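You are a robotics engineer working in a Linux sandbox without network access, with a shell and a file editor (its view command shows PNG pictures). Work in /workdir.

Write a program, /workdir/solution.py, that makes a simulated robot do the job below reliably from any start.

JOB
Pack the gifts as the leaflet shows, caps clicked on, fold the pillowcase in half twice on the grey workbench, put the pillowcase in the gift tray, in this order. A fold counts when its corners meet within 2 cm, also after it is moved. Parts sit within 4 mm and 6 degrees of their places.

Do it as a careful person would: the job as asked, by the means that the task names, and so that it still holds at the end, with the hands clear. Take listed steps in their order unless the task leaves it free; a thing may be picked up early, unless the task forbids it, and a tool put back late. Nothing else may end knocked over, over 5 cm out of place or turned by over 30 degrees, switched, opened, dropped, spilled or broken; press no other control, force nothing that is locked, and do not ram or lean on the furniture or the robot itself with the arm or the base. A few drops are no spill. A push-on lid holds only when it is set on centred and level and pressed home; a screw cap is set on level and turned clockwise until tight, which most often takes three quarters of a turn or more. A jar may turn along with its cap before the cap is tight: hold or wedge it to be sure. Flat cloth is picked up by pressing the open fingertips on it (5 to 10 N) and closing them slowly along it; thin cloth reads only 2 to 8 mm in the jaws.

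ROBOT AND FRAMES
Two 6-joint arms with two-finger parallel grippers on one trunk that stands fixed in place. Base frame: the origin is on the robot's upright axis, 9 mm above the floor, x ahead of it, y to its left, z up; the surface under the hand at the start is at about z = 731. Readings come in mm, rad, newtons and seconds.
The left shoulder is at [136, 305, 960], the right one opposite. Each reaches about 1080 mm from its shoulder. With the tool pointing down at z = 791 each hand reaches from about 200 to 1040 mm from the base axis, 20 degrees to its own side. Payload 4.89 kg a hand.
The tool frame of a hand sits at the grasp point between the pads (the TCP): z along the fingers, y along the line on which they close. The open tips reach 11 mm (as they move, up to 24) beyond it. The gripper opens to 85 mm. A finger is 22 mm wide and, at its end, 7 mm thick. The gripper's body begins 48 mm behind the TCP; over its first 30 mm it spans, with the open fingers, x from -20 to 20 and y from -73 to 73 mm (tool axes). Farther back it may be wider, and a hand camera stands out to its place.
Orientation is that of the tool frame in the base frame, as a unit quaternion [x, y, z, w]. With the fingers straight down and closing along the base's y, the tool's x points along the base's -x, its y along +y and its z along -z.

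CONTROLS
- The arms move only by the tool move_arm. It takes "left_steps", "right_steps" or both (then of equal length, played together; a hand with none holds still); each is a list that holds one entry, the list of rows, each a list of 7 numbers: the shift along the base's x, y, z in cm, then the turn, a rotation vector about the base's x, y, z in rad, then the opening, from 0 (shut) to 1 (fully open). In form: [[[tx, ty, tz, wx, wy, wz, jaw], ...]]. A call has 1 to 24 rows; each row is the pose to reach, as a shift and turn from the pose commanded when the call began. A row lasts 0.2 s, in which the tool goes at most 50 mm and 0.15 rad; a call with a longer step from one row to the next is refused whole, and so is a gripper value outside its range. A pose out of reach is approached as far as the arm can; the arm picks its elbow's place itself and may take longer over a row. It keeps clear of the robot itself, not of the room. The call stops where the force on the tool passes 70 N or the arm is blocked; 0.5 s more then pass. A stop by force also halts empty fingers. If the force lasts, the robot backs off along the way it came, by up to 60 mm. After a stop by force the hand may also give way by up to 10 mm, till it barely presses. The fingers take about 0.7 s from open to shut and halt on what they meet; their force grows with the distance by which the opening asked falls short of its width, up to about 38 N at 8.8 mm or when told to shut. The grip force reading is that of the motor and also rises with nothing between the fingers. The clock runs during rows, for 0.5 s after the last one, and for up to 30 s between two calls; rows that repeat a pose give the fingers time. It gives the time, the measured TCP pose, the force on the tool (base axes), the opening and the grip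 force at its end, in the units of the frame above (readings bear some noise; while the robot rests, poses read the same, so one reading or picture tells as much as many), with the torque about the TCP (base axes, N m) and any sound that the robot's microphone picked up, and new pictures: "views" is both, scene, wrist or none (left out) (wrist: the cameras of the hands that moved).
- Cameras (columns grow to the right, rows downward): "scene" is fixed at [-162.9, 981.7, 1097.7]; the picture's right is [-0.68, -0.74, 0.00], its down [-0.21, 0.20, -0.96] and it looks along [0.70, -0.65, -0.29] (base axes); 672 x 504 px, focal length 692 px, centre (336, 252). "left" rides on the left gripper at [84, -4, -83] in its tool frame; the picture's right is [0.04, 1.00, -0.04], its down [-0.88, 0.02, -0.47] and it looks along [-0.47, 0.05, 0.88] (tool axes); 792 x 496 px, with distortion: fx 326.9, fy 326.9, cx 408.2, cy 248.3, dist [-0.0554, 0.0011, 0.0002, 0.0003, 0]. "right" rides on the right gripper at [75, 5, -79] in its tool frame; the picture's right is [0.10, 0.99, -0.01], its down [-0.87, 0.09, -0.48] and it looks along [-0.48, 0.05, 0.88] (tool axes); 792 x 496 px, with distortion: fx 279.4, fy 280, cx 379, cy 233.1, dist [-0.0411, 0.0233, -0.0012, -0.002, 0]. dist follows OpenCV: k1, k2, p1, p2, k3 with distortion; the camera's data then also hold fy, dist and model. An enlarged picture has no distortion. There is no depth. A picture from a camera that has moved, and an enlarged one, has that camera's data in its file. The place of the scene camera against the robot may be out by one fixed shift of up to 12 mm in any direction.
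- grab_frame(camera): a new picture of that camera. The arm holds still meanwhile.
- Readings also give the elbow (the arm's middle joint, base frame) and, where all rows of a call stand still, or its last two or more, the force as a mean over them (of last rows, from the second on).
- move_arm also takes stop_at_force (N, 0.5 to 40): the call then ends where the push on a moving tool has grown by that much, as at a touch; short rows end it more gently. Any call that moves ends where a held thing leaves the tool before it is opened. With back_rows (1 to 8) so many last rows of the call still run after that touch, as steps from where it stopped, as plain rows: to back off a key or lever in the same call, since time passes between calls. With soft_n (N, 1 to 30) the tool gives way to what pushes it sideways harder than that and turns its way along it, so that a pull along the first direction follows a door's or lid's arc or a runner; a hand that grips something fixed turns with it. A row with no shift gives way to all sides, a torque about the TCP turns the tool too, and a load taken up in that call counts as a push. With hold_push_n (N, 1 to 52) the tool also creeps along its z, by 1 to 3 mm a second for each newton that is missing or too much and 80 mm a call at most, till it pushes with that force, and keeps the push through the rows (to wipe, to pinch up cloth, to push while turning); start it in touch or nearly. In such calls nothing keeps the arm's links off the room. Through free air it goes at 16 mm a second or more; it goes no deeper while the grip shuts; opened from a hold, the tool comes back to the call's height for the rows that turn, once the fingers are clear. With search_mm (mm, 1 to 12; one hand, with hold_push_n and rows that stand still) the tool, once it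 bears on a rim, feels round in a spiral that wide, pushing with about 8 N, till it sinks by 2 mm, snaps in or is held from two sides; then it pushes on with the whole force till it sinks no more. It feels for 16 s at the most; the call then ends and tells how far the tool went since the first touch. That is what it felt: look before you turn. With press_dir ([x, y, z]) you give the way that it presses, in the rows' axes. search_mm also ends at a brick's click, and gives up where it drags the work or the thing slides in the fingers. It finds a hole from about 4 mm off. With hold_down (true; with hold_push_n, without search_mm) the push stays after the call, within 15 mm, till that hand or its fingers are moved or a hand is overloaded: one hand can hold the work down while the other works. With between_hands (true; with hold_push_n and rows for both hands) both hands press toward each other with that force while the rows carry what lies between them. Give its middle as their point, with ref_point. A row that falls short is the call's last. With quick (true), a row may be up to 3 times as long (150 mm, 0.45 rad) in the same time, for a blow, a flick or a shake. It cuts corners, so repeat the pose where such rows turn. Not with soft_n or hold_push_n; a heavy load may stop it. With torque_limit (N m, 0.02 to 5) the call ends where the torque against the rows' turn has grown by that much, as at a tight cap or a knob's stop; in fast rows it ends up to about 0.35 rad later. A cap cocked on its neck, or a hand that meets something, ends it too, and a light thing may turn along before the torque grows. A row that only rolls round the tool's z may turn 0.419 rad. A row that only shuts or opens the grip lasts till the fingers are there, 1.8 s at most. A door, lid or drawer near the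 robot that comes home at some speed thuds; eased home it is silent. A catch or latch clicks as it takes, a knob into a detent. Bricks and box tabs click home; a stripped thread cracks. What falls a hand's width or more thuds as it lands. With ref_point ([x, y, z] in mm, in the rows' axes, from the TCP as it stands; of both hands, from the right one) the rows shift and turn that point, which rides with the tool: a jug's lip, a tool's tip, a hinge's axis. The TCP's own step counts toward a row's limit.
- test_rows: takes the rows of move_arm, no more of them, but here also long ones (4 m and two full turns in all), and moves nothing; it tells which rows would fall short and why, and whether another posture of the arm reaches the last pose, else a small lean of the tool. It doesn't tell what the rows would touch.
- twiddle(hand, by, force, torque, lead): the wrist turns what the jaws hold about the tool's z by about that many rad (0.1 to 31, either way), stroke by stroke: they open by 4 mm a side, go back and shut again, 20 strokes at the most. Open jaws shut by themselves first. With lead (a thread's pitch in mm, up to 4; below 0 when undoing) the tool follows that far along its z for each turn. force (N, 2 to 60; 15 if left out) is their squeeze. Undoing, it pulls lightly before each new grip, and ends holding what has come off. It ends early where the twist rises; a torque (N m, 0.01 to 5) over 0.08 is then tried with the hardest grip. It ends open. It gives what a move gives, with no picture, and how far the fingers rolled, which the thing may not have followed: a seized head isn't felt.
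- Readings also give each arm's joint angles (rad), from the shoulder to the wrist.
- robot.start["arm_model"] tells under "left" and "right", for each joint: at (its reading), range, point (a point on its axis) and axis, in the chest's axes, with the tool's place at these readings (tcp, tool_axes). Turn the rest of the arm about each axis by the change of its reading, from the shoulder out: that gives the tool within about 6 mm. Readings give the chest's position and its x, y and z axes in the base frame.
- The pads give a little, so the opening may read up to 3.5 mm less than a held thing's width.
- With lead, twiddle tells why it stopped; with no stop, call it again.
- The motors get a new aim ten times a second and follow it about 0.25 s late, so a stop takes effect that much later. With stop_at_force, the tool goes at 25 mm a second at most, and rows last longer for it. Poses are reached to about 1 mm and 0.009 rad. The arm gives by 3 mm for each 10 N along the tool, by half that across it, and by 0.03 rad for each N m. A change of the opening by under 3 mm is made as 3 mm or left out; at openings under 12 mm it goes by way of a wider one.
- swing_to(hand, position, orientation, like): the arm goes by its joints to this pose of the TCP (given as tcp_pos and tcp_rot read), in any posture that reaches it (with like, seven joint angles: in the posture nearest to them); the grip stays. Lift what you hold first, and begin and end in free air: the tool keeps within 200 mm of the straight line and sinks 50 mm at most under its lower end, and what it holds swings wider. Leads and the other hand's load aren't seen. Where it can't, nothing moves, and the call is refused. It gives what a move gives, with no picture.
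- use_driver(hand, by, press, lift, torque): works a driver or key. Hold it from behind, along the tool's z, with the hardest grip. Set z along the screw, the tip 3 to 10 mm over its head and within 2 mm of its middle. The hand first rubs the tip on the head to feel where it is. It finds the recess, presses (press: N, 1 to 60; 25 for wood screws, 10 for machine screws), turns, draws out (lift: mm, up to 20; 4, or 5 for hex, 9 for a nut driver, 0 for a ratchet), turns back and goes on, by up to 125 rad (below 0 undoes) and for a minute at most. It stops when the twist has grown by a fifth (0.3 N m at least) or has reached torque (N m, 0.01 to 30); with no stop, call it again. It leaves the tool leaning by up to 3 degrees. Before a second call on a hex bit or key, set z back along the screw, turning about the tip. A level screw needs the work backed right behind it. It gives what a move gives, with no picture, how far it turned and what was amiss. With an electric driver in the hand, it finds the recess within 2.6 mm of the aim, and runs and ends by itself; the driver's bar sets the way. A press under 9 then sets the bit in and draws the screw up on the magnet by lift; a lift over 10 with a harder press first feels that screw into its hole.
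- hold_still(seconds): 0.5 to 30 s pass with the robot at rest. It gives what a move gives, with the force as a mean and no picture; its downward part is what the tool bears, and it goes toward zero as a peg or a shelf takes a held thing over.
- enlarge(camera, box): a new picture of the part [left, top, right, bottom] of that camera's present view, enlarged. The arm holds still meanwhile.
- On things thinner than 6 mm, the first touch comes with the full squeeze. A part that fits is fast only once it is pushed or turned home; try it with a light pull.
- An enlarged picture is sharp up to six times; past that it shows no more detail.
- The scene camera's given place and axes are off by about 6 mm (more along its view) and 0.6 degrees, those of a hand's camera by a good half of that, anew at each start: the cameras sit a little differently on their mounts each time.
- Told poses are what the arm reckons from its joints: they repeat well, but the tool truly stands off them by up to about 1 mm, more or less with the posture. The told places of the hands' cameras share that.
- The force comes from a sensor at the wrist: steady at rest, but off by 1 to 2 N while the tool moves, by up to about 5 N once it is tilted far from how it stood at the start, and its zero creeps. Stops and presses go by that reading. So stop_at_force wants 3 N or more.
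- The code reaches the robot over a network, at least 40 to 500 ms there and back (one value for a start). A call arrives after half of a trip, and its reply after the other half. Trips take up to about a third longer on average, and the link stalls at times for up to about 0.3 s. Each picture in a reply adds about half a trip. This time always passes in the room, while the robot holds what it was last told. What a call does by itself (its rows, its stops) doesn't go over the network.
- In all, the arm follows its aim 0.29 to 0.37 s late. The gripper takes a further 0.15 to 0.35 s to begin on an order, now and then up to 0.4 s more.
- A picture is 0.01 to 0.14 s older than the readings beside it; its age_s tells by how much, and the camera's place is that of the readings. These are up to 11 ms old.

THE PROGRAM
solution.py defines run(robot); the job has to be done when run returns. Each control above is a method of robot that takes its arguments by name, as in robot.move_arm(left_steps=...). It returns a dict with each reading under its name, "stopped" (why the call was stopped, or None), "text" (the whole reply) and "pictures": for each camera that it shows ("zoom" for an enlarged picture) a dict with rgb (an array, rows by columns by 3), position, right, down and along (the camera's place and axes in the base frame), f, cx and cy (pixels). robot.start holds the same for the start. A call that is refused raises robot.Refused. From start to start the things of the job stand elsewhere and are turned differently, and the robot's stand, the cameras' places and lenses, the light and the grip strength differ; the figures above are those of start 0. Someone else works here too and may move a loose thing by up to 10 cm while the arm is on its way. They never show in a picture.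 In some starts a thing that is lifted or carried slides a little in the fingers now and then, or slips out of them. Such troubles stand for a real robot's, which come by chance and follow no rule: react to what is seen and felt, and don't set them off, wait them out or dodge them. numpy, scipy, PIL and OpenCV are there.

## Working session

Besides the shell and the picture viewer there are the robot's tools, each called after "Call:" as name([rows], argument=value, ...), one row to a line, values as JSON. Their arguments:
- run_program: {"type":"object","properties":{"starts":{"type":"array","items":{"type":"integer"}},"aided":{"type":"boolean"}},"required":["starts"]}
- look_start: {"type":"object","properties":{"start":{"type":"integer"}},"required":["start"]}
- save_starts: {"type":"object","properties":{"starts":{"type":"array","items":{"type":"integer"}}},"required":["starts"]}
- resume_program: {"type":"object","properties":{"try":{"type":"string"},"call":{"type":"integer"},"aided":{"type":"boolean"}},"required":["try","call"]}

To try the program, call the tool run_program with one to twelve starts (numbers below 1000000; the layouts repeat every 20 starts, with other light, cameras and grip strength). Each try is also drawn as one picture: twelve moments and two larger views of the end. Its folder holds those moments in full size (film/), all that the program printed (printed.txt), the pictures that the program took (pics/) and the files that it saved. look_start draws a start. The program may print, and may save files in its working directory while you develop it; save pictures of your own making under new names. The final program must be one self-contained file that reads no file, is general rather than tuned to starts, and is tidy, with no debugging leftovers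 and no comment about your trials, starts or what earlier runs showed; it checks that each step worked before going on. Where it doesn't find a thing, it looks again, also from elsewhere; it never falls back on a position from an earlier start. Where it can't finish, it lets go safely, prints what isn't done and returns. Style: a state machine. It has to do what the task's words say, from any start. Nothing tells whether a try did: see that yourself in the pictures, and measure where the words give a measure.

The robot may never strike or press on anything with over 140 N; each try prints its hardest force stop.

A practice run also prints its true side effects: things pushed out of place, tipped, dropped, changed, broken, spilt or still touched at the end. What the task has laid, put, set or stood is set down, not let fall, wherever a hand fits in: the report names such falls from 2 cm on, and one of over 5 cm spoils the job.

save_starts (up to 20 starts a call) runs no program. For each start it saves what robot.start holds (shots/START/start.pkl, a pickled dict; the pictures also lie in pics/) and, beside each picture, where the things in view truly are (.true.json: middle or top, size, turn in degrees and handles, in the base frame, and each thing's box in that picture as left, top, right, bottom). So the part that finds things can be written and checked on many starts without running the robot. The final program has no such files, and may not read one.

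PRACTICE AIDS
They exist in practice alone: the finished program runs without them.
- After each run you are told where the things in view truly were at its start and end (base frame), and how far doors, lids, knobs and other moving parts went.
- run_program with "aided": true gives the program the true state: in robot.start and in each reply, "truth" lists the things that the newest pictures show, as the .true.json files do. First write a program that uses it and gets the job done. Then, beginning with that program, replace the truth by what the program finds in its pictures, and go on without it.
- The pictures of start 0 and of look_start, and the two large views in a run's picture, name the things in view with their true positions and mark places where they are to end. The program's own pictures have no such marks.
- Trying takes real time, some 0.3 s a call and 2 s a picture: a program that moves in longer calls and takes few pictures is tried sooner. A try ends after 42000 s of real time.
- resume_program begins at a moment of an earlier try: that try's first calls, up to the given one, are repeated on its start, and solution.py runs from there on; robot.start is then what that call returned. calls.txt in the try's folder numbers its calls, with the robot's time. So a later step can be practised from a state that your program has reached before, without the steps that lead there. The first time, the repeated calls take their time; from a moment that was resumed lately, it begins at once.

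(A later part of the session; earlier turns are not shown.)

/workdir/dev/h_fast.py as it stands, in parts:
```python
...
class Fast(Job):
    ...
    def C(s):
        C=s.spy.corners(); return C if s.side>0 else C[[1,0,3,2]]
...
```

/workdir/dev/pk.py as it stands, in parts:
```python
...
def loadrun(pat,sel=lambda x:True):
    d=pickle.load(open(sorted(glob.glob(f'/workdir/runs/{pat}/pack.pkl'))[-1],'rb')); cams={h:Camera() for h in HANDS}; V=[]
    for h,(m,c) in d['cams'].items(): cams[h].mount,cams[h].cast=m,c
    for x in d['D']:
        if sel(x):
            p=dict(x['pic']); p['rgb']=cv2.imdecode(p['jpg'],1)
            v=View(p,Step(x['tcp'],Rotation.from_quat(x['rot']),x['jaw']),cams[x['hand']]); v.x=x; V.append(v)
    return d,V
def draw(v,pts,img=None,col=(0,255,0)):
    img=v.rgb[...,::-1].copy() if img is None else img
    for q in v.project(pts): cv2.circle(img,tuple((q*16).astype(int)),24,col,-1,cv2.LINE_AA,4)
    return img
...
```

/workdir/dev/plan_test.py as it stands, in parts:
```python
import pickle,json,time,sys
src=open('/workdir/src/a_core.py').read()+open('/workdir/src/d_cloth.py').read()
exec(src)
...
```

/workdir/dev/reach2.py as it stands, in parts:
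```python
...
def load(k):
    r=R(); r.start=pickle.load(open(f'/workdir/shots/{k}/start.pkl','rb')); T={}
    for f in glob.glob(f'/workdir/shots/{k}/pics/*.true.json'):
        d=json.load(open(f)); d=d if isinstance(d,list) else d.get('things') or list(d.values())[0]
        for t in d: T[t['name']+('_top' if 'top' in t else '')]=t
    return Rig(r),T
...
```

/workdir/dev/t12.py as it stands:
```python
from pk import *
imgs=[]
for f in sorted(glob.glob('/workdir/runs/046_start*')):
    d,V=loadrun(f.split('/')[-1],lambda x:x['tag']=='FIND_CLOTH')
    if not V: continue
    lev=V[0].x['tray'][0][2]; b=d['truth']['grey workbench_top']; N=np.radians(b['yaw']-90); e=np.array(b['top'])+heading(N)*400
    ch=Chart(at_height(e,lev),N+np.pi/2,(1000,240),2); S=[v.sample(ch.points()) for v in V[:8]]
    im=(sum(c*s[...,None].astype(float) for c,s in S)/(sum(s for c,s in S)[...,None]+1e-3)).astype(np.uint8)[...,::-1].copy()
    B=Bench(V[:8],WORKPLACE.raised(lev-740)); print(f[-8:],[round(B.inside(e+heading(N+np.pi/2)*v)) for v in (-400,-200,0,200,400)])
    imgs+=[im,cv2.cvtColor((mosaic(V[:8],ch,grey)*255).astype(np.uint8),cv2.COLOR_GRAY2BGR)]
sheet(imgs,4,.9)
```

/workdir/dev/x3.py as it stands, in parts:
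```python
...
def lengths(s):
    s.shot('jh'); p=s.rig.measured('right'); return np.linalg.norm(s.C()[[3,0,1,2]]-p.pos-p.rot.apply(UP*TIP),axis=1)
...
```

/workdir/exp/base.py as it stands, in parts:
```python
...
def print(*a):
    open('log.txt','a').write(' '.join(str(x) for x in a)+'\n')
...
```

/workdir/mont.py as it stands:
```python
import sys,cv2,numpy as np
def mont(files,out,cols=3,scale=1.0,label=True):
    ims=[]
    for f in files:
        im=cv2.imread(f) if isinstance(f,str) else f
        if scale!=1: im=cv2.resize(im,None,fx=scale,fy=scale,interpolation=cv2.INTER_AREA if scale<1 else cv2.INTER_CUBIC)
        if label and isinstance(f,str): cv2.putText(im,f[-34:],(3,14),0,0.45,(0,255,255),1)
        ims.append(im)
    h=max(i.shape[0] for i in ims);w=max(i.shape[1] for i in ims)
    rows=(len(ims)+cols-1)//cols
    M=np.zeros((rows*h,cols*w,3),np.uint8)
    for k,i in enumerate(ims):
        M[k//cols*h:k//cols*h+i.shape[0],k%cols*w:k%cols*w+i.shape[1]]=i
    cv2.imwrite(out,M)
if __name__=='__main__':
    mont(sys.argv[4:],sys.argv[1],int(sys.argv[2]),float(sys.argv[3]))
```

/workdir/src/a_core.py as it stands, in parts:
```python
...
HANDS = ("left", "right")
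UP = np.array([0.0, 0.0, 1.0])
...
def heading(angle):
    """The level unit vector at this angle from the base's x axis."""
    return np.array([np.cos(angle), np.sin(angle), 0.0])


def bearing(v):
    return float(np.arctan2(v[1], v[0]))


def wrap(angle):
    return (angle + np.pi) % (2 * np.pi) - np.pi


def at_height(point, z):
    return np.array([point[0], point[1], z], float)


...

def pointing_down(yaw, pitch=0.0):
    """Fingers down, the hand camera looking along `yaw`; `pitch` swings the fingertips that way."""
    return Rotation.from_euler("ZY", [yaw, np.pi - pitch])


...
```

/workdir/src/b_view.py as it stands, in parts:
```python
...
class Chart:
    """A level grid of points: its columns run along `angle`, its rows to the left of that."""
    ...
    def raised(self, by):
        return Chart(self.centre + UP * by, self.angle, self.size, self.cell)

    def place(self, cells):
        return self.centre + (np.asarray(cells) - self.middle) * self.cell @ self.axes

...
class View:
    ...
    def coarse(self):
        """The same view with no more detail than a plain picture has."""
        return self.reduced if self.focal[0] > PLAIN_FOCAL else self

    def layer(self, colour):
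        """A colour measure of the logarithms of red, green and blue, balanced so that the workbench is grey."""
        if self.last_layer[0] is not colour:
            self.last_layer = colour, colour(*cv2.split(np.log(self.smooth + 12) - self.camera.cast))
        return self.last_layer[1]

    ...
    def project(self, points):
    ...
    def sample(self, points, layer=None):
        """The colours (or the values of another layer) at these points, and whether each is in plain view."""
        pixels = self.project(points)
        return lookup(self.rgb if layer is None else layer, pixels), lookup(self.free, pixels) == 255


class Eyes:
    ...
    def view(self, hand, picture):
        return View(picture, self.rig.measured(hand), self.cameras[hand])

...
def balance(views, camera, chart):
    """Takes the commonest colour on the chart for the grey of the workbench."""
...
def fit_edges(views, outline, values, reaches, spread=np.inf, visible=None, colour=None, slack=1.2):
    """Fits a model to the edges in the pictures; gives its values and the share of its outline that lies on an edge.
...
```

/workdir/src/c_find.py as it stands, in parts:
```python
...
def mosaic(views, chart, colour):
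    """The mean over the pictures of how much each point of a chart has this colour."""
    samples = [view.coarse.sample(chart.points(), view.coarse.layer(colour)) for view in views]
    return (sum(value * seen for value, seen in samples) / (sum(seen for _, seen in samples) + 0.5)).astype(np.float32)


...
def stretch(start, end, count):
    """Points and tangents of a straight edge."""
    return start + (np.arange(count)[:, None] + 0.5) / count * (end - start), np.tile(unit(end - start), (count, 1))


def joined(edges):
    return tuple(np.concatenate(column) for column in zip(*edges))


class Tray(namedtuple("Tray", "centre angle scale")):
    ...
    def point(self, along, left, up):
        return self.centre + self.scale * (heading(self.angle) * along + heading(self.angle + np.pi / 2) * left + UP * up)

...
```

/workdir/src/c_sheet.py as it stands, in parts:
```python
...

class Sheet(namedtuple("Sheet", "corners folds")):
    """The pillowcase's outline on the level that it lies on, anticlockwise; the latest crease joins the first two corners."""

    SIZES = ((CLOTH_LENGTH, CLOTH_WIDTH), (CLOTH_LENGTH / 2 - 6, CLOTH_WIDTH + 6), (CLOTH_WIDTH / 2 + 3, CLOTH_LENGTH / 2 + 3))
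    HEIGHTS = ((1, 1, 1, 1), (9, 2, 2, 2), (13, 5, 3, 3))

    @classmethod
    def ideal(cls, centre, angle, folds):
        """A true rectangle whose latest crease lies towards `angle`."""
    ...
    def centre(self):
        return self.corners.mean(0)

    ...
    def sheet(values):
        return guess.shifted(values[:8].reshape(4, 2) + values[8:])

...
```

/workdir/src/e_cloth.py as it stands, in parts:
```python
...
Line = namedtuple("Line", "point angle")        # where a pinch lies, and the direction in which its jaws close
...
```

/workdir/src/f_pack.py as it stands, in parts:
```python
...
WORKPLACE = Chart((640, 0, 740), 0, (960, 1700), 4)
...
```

View /workdir/v/a.jpg

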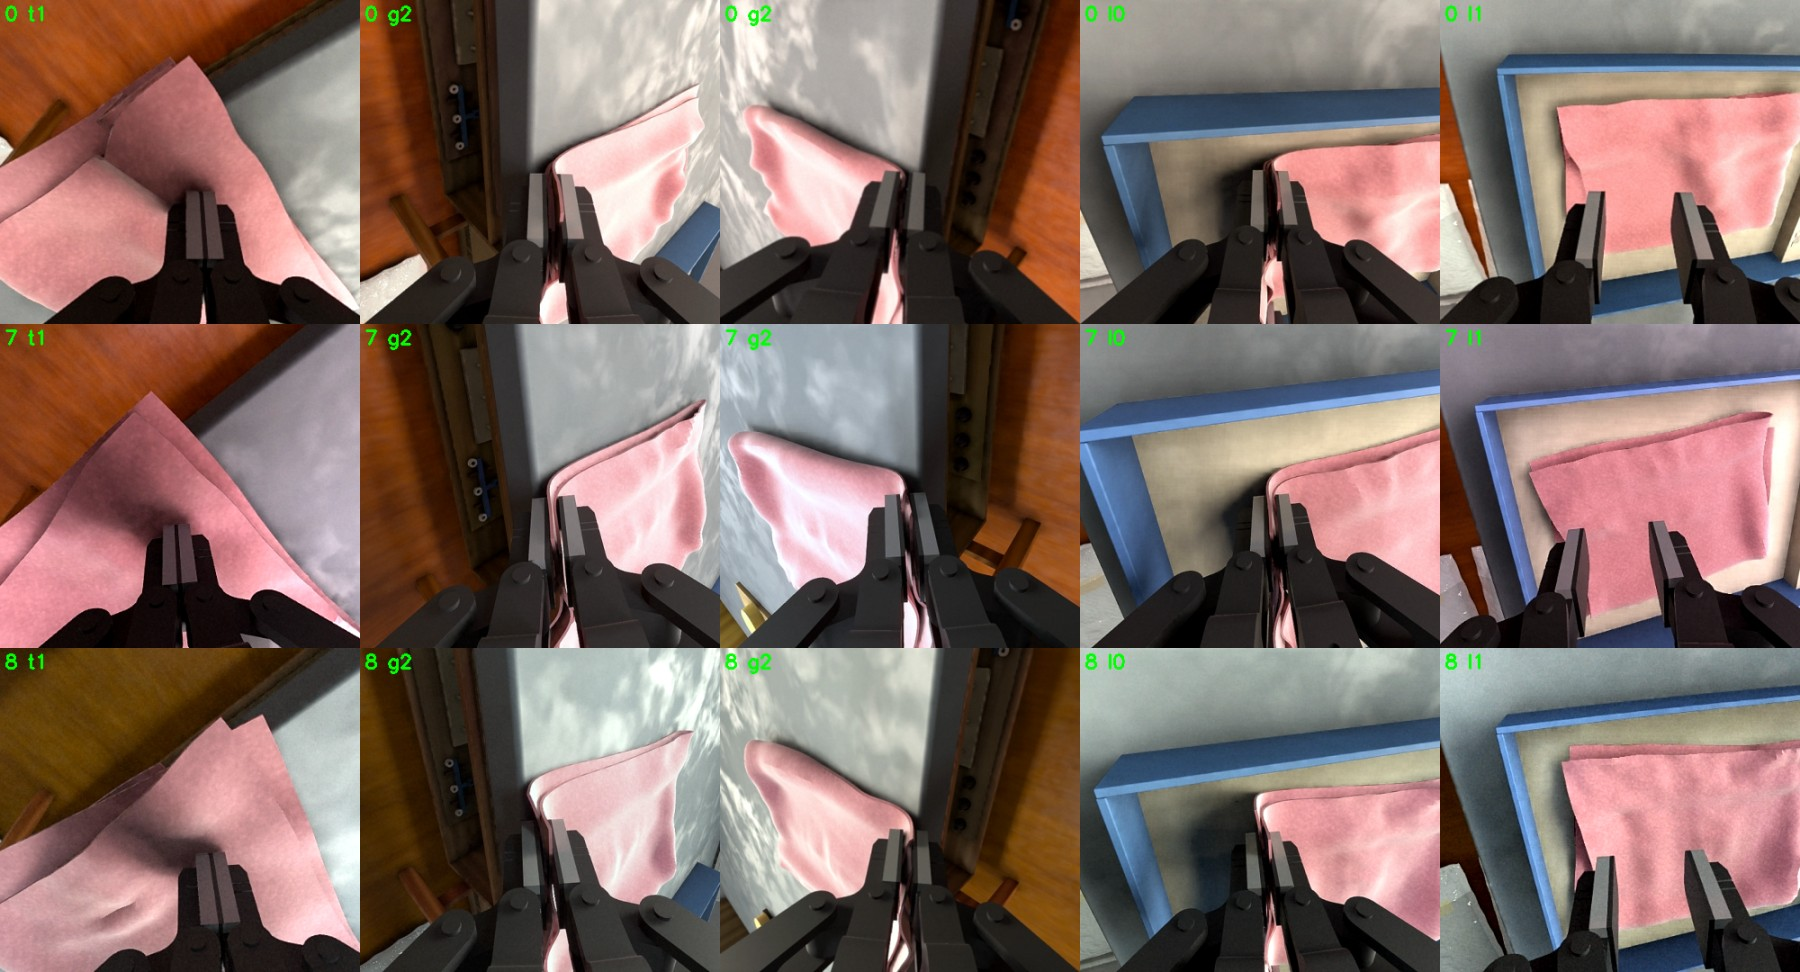

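```bash
cd /workdir && python3 - <<'EOF'
import pickle,glob,collections
seen=set()
for f in sorted(glob.glob('runs/*/pack.pkl')):
    r=f[5:8]
    if r in seen: continue
    seen.add(r); D=pickle.load(open(f,'rb'))['D']; print(r,dict(collections.Counter(x['tag'] for x in D)).keys().__repr__()[10:130], [g.split('start')[1] for g in glob.glob(f'runs/{r}_start*')][:12] if any(x['tag'].upper()=='SURVEY' for x in D) else '')
EOF
```

```text
029 ['SURVEY', 'FIND_TRAY', 'FIND_PART', 'TAKE_PART', 'SEAT_PART', 'CHECK_PART']) ['2000', '2016']
030 ['SURVEY', 'FIND_PART', 'TAKE_PART', 'SEAT_PART', 'CHECK_PART']) ['2013', '2017', '2008', '2019', '2010', '2007', '2009', '2005', '2002', '2014']
031 ['SURVEY', 'FIND_PART', 'TAKE_PART', 'SEAT_PART', 'CHECK_PART', 'FIND_TRAY', 'SEARCH_PARTS']) ['2008', '2010', '2014', '2009', '2019', '2002', '2005', '2018']
032 ['survey', 'flat', 'flatlow', 'strip0', 'strip', 'pleat', 'folded0', 'out', 'diag', 'f2', 'dragu', 'precarry', 'pinch',  ['2', '9', '6', '4', '8', '5', '0', '1', '7', '3']
033 ['strip0', 'pleat', 'folded0', 'sq', 'slid', 'down', 'tray']) 
035 ['strip0', 'pleat', 'folded0']) 
036 ['strip0', 'pleat', 'folded0', 'down', 'tray']) 
037 ['strip0', 'pleat', 'folded0', 'hang', '>']) 
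038 ['strip0', 'pleat', 'folded0', 'down', 'tray']) 
039 ['strip0', 'pleat', 'folded0', 'grip', 're', 'tray']) 
040 ['strip0', 'pleat', 'folded0', 'mid', 'grip', 're', 'tray']) 
041 ['dn', 'strip0', 'pleat', 'folded0', 'grip', 're', 'tray']) 
042 ['SURVEY', 'FIND_CLOTH', 'FOLD_ONCE', 'FOLD_TWICE', 'CHECK_FOLDS', 'LAY_IN_TRAY', 'CHECK_TRAY']) ['16', '7', '12', '6', '10', '2', '18', '9']
043 ['strip', 'j4/4', 'f2', 'tray']) 
044 ['strip', 'pleat', 'hang', 'j4/4', 'side', 'j9/6', 'tray']) 
045 ['strip', 'pleat', 'hang', 'j10/4', 'diag', 'j4/4', 'tray', 'tdiag']) 
046 ['strip', 'j6/4', 'jh', 'down', 're']) 
048 ['strip', 'j6/4', 'sc', 'jh', 're', 'sm']) 
049 ['strip', 'dr', 'slid']) 
050 ['strip', 'dr', 'slid', 'g0', 'g1', 'g2', 'f0', 'f1', 'f2']) 
051 ['strip', 'dr', 'slid', 'g2', 'f0', 'f1', 'f2', 't0', 't1', 't2', 'g0', 'g1', 'h0', 'h1', 'l0', 'l1']) 
052 ['strip']) 
053 ['strip', 'sh', 's1', 's2', 'g1', 'top', 'f0', 'f1', 'f2', 'th', 't1', 't2', 'g2', 'h1', 'l0', 'l1']) 
```

```bash
cd /workdir/dev && sed -i 's/046_start/042_start/' t12.py && python3 t12.py
```

```text
_start10 [9, 8, 7, 6, 4]
_start12 [4, 5, 6, 4, 1]
_start16 [8, 10, 11, 13, 14]
_start18 [3, 4, 5, 5, -120]
2_start2 [10, 17, 23, 30, 37]
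2_start6 [4, 5, 6, -1, -168]
2_start7 [2, 4, 7, 9, -107]
2_start9 [3, 4, 6, 8, -122]
```

View /workdir/v/a.jpg

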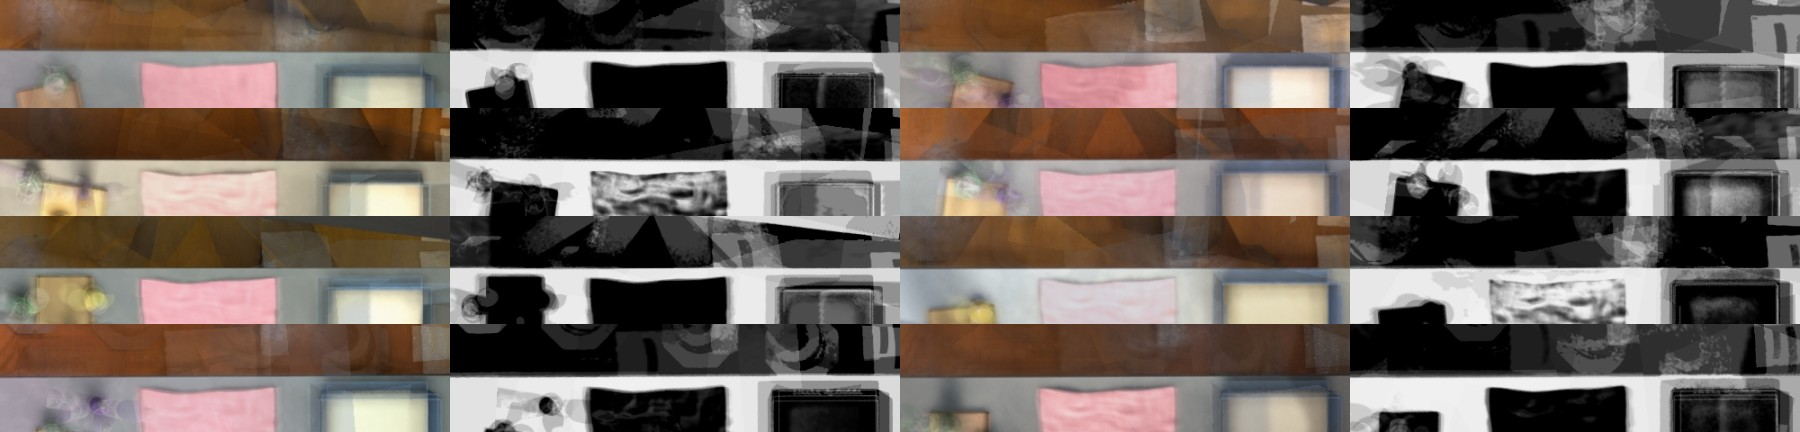

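```bash
cd /workdir/dev && cat > t13.py <<'EOF'
from pk import *
import time
def light(r,g,b): return b
def find_brink(views, chart):
    points=chart.points(); near=abs(points[...,1])<550; greyness=mosaic(views,chart,grey)[near]; points=points[near]; best=(-np.inf,)
    for angle in np.radians(np.arange(-35,35.1,.5)):
        bins=np.clip(points@heading(angle)/chart.cell,0,None).astype(int)
        profile=np.bincount(bins,greyness)/(np.bincount(bins)+30); rise=np.convolve(profile,[1,1,1,0,-1,-1,-1],'same')
        best=max(best,(rise.max(),angle,(rise.argmax()+.5)*chart.cell))
    _,angle,distance=best; middle=heading(angle)*distance+UP*chart.centre[2]; side=heading(angle+np.pi/2)*450
    def ends(v): return middle+side+heading(angle)*v[0],middle-side+heading(angle)*v[1]
    v,support=fit_edges(views,lambda v,eye:stretch(*ends(v),60),np.zeros(2),(12,8,5,4),colour=light,slack=2.0)
    l,r=ends(v); return Line((l+r)/2,bearing(r-l)-np.pi/2),support,best[0],v
for f in sorted(glob.glob('/workdir/runs/042_start*')+glob.glob('/workdir/runs/031_start*')+glob.glob('/workdir/runs/032_start*')):
    d,V=loadrun(f.split('/')[-1],lambda x:x['tag'].upper()=='SURVEY')
    lev=[x['tray'] for x in d['D'] if x.get('tray')][-1][0][2]; b=d['truth']['grey workbench_top']; N=np.radians(b['yaw']-90); e=np.array(b['top'])+heading(N)*b['size'][1]/2
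    t=time.time(); L,s,r,v=find_brink(V[:8],WORKPLACE.raised(lev-740))
    print(f[-13:],'dz%.1f'%(lev-e[2]),np.array([(L.point+heading(L.angle+np.pi/2)*k-e)@heading(N) for k in (-200,0,200)]),'%.2f %.2f'%(s,r),v,b['yaw'],'%.1fs'%(time.time()-t))
EOF
python3 t13.py
```

```text
031_start2002 dz-0.0 [3.6 4.1 4.6] 0.84 2.01 [-0.1 -2.5] -97.0 0.2s
031_start2005 dz-0.9 [5.2 5.1 5.1] 0.87 1.86 [0.7 0.8] -98.0 0.2s
031_start2008 dz-0.9 [4.8 4.7 4.6] 0.83 1.90 [0.8 1.2] -87.0 0.2s
031_start2009 dz-1.0 [3.8 4.7 5.6] 0.87 1.61 [-0.6  3.2] -104.0 0.2s
031_start2010 dz-0.1 [5.8 4.7 3.6] 0.82 2.01 [ 0.1 -2.6] -98.0 0.2s
031_start2014 dz-1.0 [3.1 4.5 5.9] 0.83 1.59 [0.6 2.1] -76.0 0.2s
031_start2018 dz-0.4 [4.5 4.8 5.2] 0.80 1.74 [1.5 0.1] -89.0 0.2s
031_start2019 dz-0.6 [5.2 5.2 5.3] 0.79 1.99 [-0.4 -0.7] -85.0 0.2s
ns/032_start0 dz-2.0 [3.4 5.1 6.9] 0.79 1.60 [1.3 1.3] -76.0 0.2s
ns/032_start1 dz-1.0 [4.  4.5 4.9] 0.87 1.97 [2.5 0.5] -90.0 0.2s
ns/032_start2 dz-1.0 [4.7 5.1 5.5] 0.75 1.82 [2.6 0.8] -97.0 0.2s
ns/032_start3 dz0.0 [5.6 4.8 4.1] 0.81 1.97 [-0.6  2.9] -90.0 0.2s
ns/032_start4 dz-0.3 [3.2 2.7 2.1] 0.75 1.92 [ 1.3 -4.2] -89.0 0.2s
ns/032_start5 dz-2.6 [5.9 5.9 5.9] 0.69 1.84 [0. 0.] -98.0 0.2s
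ns/032_start6 dz-1.2 [4.2 4.5 4.8] 0.82 1.56 [3.3 1.9] -101.0 0.3s
ns/032_start7 dz-1.2 [2.9 3.8 4.6] 0.86 1.83 [0.1 4. ] -99.0 0.3s
ns/032_start8 dz-1.5 [4.3 4.5 4.6] 0.86 2.09 [1.5 0.9] -87.0 0.3s
ns/032_start9 dz0.2 [369.6 322.6 275.5] 0.01 1.96 [11.5 -2.4] -104.0 0.2s
s/042_start10 dz-1.2 [7. 6. 5.] 0.80 1.96 [-0.8  3.6] -98.0 0.2s
s/042_start12 dz-0.9 [5.1 4.5 3.8] 0.77 1.59 [-1.   1.9] -104.0 0.3s
s/042_start16 dz-0.1 [5.  4.  3.1] 0.88 2.11 [ 1.4 -2.3] -100.0 0.2s
s/042_start18 dz-1.7 [5.4 5.9 6.4] 0.77 1.81 [ 0.9 -1.4] -89.0 0.3s
ns/042_start2 dz-0.4 [4.6 4.9 5.1] 0.79 1.81 [2.6 1.3] -97.0 0.3s
ns/042_start6 dz-1.1 [4.1 4.4 4.7] 0.85 1.57 [-0.6 -2. ] -101.0 0.2s
ns/042_start7 dz-1.1 [2.6 3.6 4.7] 0.85 1.86 [0.5 3.8] -99.0 0.2s
ns/042_start9 dz0.4 [359.8 309.9 260.1] 0.19 1.95 [18.1 17. ] -104.0 0.2s
```

```bash
cd /workdir && cp -r src src_bak_053 && python3 - <<'EOF'
import re
p='src/a_core.py'; s=open(p).read()
s=s.replace('''def pointing_down(yaw''','''class Line(namedtuple("Line", "point angle")):
    """A level line through a point. It faces the direction `angle`; "aside" is along it, to the left of that."""

    @property
    def axes(self):
        return np.array([heading(self.angle), heading(self.angle + np.pi / 2), UP])

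    def at(self, ahead=0.0, aside=0.0, up=0.0):
        return self.point + (ahead, aside, up) @ self.axes

    def moved(self, ahead=0.0, aside=0.0, turn=0.0):
        return Line(self.at(ahead, aside), self.angle + turn)

    def offsets(self, points):
        """How far points lie ahead, aside and up."""
        return ((points - self.point) @ self.axes.T).T


def line_through(start, end):
    """The line from one point that has the other one aside."""
    return Line(start, bearing(end - start) - np.pi / 2)


def pointing_down(yaw''',1)
open(p,'w').write(s)
p='src/e_cloth.py'; s=open(p).read()
s=re.sub(r'Line = namedtuple\("Line".*\n','',s); open(p,'w').write(s)
p='src/c_sheet.py'; s=open(p).read()
s+='''

def find_corner(views, guess, lengths=(36.0, 36.0), within=45.0):
    """Finds a corner of the cloth near a guess: the line along the edge that begins there, facing outwards."""
    ahead, aside, _ = Line(np.zeros(3), 0.0).offsets(Chart((0, 0, 0), 0.0, (62, 62), 2).points())
    inside = np.minimum(-ahead, aside).T
    chart = Chart(guess.point, guess.angle, (2 * within + 62,) * 2, 2)
    cloth, rim = inside > 0, (inside < 0) & (inside > -14)
    match = cv2.matchTemplate(mosaic(views, chart, pink), (cloth / cloth.sum() - rim / rim.sum()).astype(np.float32), cv2.TM_CCORR)
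    rough = guess._replace(point=chart.place(np.add(cv2.minMaxLoc(match)[3], len(inside) // 2)))

    def edges(values):
        corner = rough.moved(*values[:2])
        return corner.at(-lengths[0], values[2], 2), corner.at(up=2), corner.at(values[3], lengths[1], 2)

    def outline(values, eye):
        before, corner, after = edges(values)
        return joined([stretch(before, corner, 16), stretch(corner, after, 16)])

    values, support = fit_edges(views, outline, np.zeros(4), (8, 6, 4, 3, 3), [8, 8, *np.multiply(lengths, 0.06)], colour=mauve, slack=2.5)
    find_corner.info=match.max(),support,outline(values,None)[0]
    _, corner, after = edges(values)
    return line_through(corner - UP * 2, after)
'''
s=s.replace('''class Sheet(''','''def mauve(r, g, b):
    return 0.6 * r + 0.4 * b - 0.7 * g


class Sheet(''',1)
open(p,'w').write(s)
EOF
cat > dev/t14.py <<'EOF'
from pk import *
imgs=[]
for st in (0,7,8,2):
    d,V=loadrun(f'053_start{st}'); b=d['truth']['grey workbench_top']; N=np.radians(b['yaw']-90); zt=b['top'][2]; out=[]
    for h in HANDS: balance([v for v in V if v.x['hand']==h and not v.x['zoom']],[v for v in V if v.x['hand']==h][0].camera,Chart((720,0,740),0,(440,1000),8))
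    for tag,hs,idx,a,L in (('s2','lr',[0,3],N,(60,120)),('top','l',[1,2],N-np.pi/2,(36,36)),('f0','l',[1,2],N-np.pi/2,(30,24)),('f1','l',[1,2],N-np.pi/2,(30,24)),('f0','r',[1,2],N+np.pi,(24,30)),('th','lr',[0,1,2,3],N-np.pi/2,(60,120)),('t2','lr',[0,1,2,3],N,(60,120)),('l1','lr',[0,1,2,3],N,(60,120))):
        W=[v for v in V if v.x['tag']==tag and v.x['hand'][0] in hs]; C=np.array(W[0].x['truth']['pillowcase']['own_corners'])[idx]
        g=Line(at_height(C.mean(0),zt+4*(tag=='l1')),a)
        if hs=='r': g=g.moved(0,-200)
        c=find_corner(W,g.moved(12,-9),L); m,s,o=find_corner.info
        out.append('%s %d,%d %.0f° m%.2f s%.2f'%(tag,*np.round(g.offsets(c.point)[:2]),np.degrees(wrap(c.angle-a)),m,s))
        im=draw(W[0],o); q=np.clip(W[0].project(c.point).astype(int),110,(680,385)); imgs.append(im[q[1]-110:q[1]+110,q[0]-110:q[0]+110])
    print(st,' | '.join(out))
sheet(imgs,8,1)
EOF
cd dev && python3 t14.py
```

```text
0 s2 2,-1 5° m0.62 s0.60 | top 3,-19 -0° m0.63 s0.97 | f0 1,-7 -2° m0.64 s1.00 | f1 2,-7 -2° m0.45 s0.89 | f0 8,-2 1° m0.64 s0.98 | th 0,-10 -6° m0.64 s0.76 | t2 0,-12 -4° m0.63 s0.64 | l1 -4,-6 -4° m0.53 s0.48
7 s2 -2,-2 5° m0.64 s0.62 | top 3,-17 1° m0.64 s0.98 | f0 1,-5 -1° m0.64 s0.98 | f1 3,-5 -3° m0.52 s0.98 | f0 9,8 2° m0.65 s1.00 | th 0,-17 -0° m0.63 s0.61 | t2 -2,-17 -1° m0.63 s0.60 | l1 -1,-12 -0° m0.51 s0.51
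8 s2 4,-1 5° m0.52 s0.61 | top 0,-9 -1° m0.64 s0.97 | f0 1,-5 -4° m0.63 s0.92 | f1 3,29 -2° m0.42 s0.66 | f0 6,14 2° m0.64 s0.96 | th -1,-20 -5° m0.65 s0.61 | t2 5,-23 5° m0.60 s0.53 | l1 4,-20 1° m0.59 s0.61
2 s2 -33,-2 0° m0.38 s0.32 | top 4,-6 1° m0.64 s0.98 | f0 2,-1 -1° m0.64 s0.97 | f1 4,0 -0° m0.40 s0.86 | f0 17,1 -0° m0.65 s0.99 | th 44,-44 -4° m0.63 s0.67 | t2 45,-45 -3° m0.62 s0.58 | l1 42,35 -0° m0.49 s0.26
```

View /workdir/v/a.jpg

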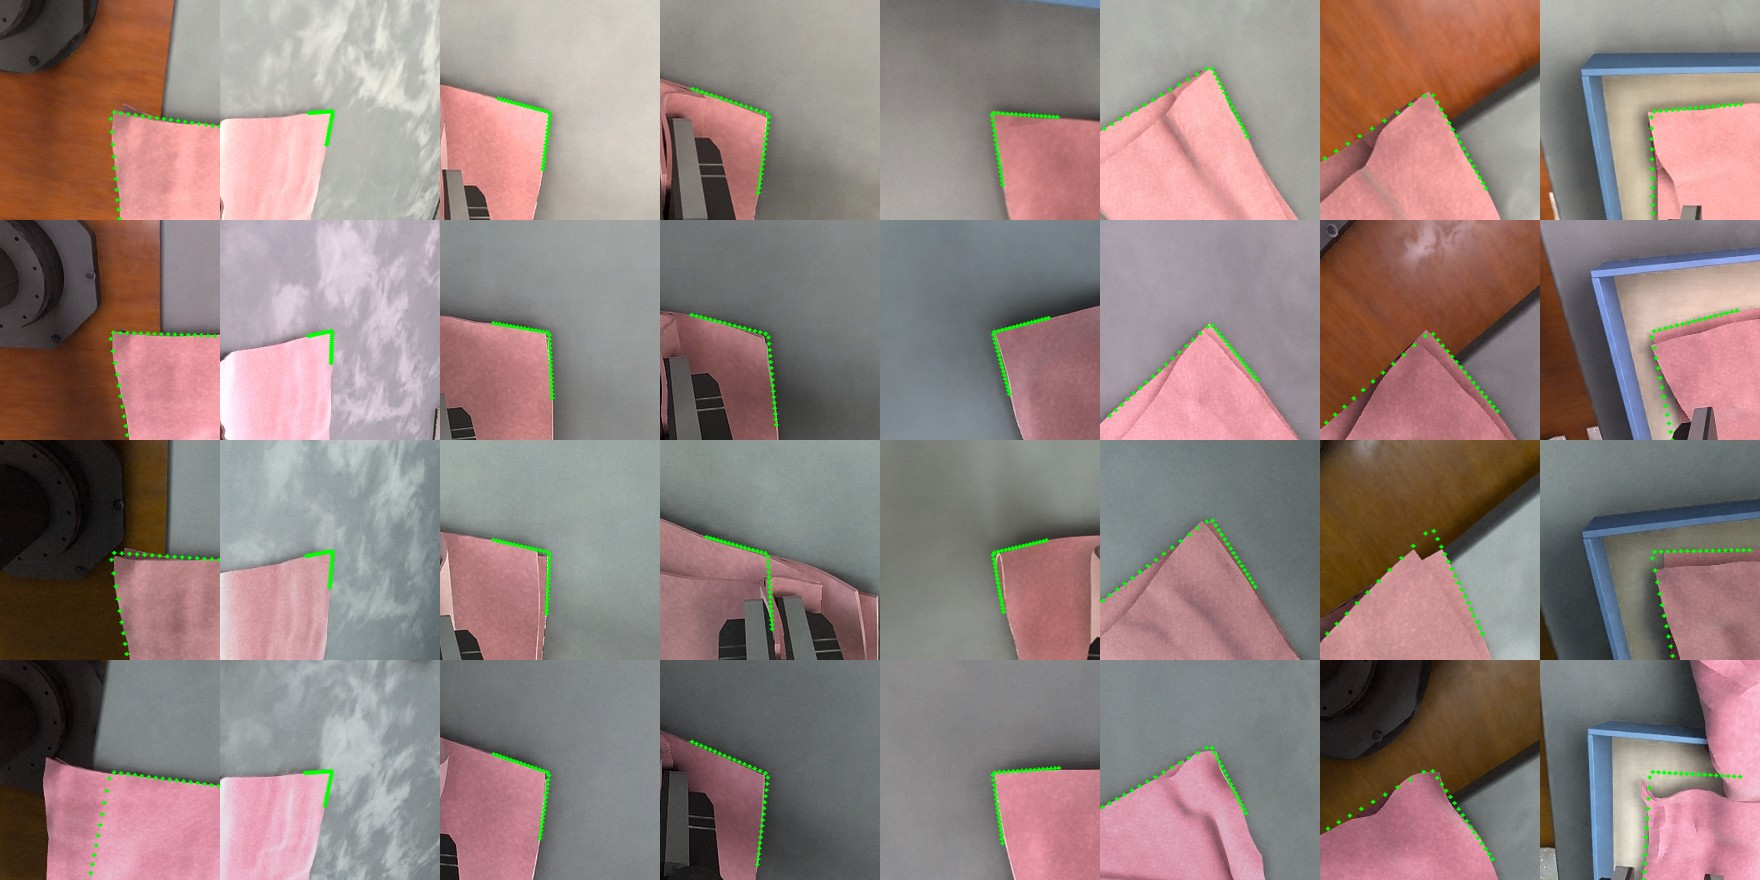

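```bash
cd /workdir && python3 - <<'EOF'
p='src/c_sheet.py'; s=open(p).read()
s=s[:s.index('def find_corner')]+'''def spot_corner(view, guess, within):
    """The place near a guess where two edges of the cloth meet as they should."""
    chart = Chart(guess.point, guess.angle, (2 * within + 60,) * 2, 2)
    colour, seen = view.coarse.sample(chart.points(), view.coarse.layer(mauve))
    clear = ndimage.binary_erosion(seen, iterations=3)
    side, front = (np.clip(sign * ndimage.gaussian_filter(colour, 1.2, order, truncate=2.0), 0, 0.05) * clear
                   for sign, order in ((1, (1, 0)), (-1, (0, 1))))
    stub = np.r_[np.ones(12), 0, np.full(12, -0.5)] / 12
    match = np.maximum(ndimage.correlate1d(side, stub, axis=1), 0) * np.maximum(ndimage.convolve1d(front, stub, axis=0), 0)
    return guess._replace(point=chart.place(np.add(cv2.minMaxLoc(match[15:-15, 15:-15])[3], 15)))


def find_corner(views, guess, lengths=(30.0, 30.0), within=40.0):
    """Finds a corner of the cloth: the line along the edge that begins there, facing outwards."""
    rough = spot_corner(views[0], guess, within)

    def edges(values):
        corner = rough.moved(*values[:2])
        return corner.at(-lengths[0], values[2]), corner.point, corner.at(values[3], lengths[1])

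    def outline(values, eye):
        before, corner, after = edges(values) + UP * 4
        return joined([stretch(before, corner, 16), stretch(corner, after, 16)])

    values, support = fit_edges(views, outline, np.zeros(4), (8, 6, 4, 3, 3), [8, 8, *np.multiply(lengths, 0.06)], colour=mauve, slack=2.5)
    find_corner.info=0,support,outline(values,None)[0]
    return line_through(*edges(values)[1:])
'''
open(p,'w').write(s)
EOF
cd dev && python3 t14.py
```

```text
0 s2 1,-2 5° m0.00 s0.60 | top 3,-16 -0° m0.00 s0.97 | f0 2,-7 -2° m0.00 s1.00 | f1 3,-7 -3° m0.00 s0.93 | f0 8,-2 1° m0.00 s0.98 | th 0,-11 -6° m0.00 s0.80 | t2 1,-12 -4° m0.00 s0.63 | l1 -4,-6 -4° m0.00 s0.52
7 s2 -2,-3 5° m0.00 s0.62 | top 4,-15 1° m0.00 s0.98 | f0 2,-6 -1° m0.00 s0.98 | f1 4,-6 -3° m0.00 s0.98 | f0 10,7 2° m0.00 s1.00 | th 0,-17 -0° m0.00 s0.62 | t2 -2,-17 -1° m0.00 s0.60 | l1 -1,-12 -0° m0.00 s0.60
8 s2 4,-2 5° m0.00 s0.61 | top 1,-6 -1° m0.00 s0.97 | f0 2,-6 -4° m0.00 s0.92 | f1 1,-6 -3° m0.00 s0.80 | f0 7,13 2° m0.00 s0.96 | th -1,-20 -5° m0.00 s0.67 | t2 6,-23 5° m0.00 s0.55 | l1 4,-20 1° m0.00 s0.56
2 s2 2,-2 4° m0.00 s0.64 | top 4,-3 1° m0.00 s0.98 | f0 3,-1 -1° m0.00 s0.97 | f1 5,-1 -0° m0.00 s0.86 | f0 17,0 -0° m0.00 s0.99 | th 44,-44 -5° m0.00 s0.72 | t2 45,-45 -3° m0.00 s0.58 | l1 7,-9 3° m0.00 s0.07
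```

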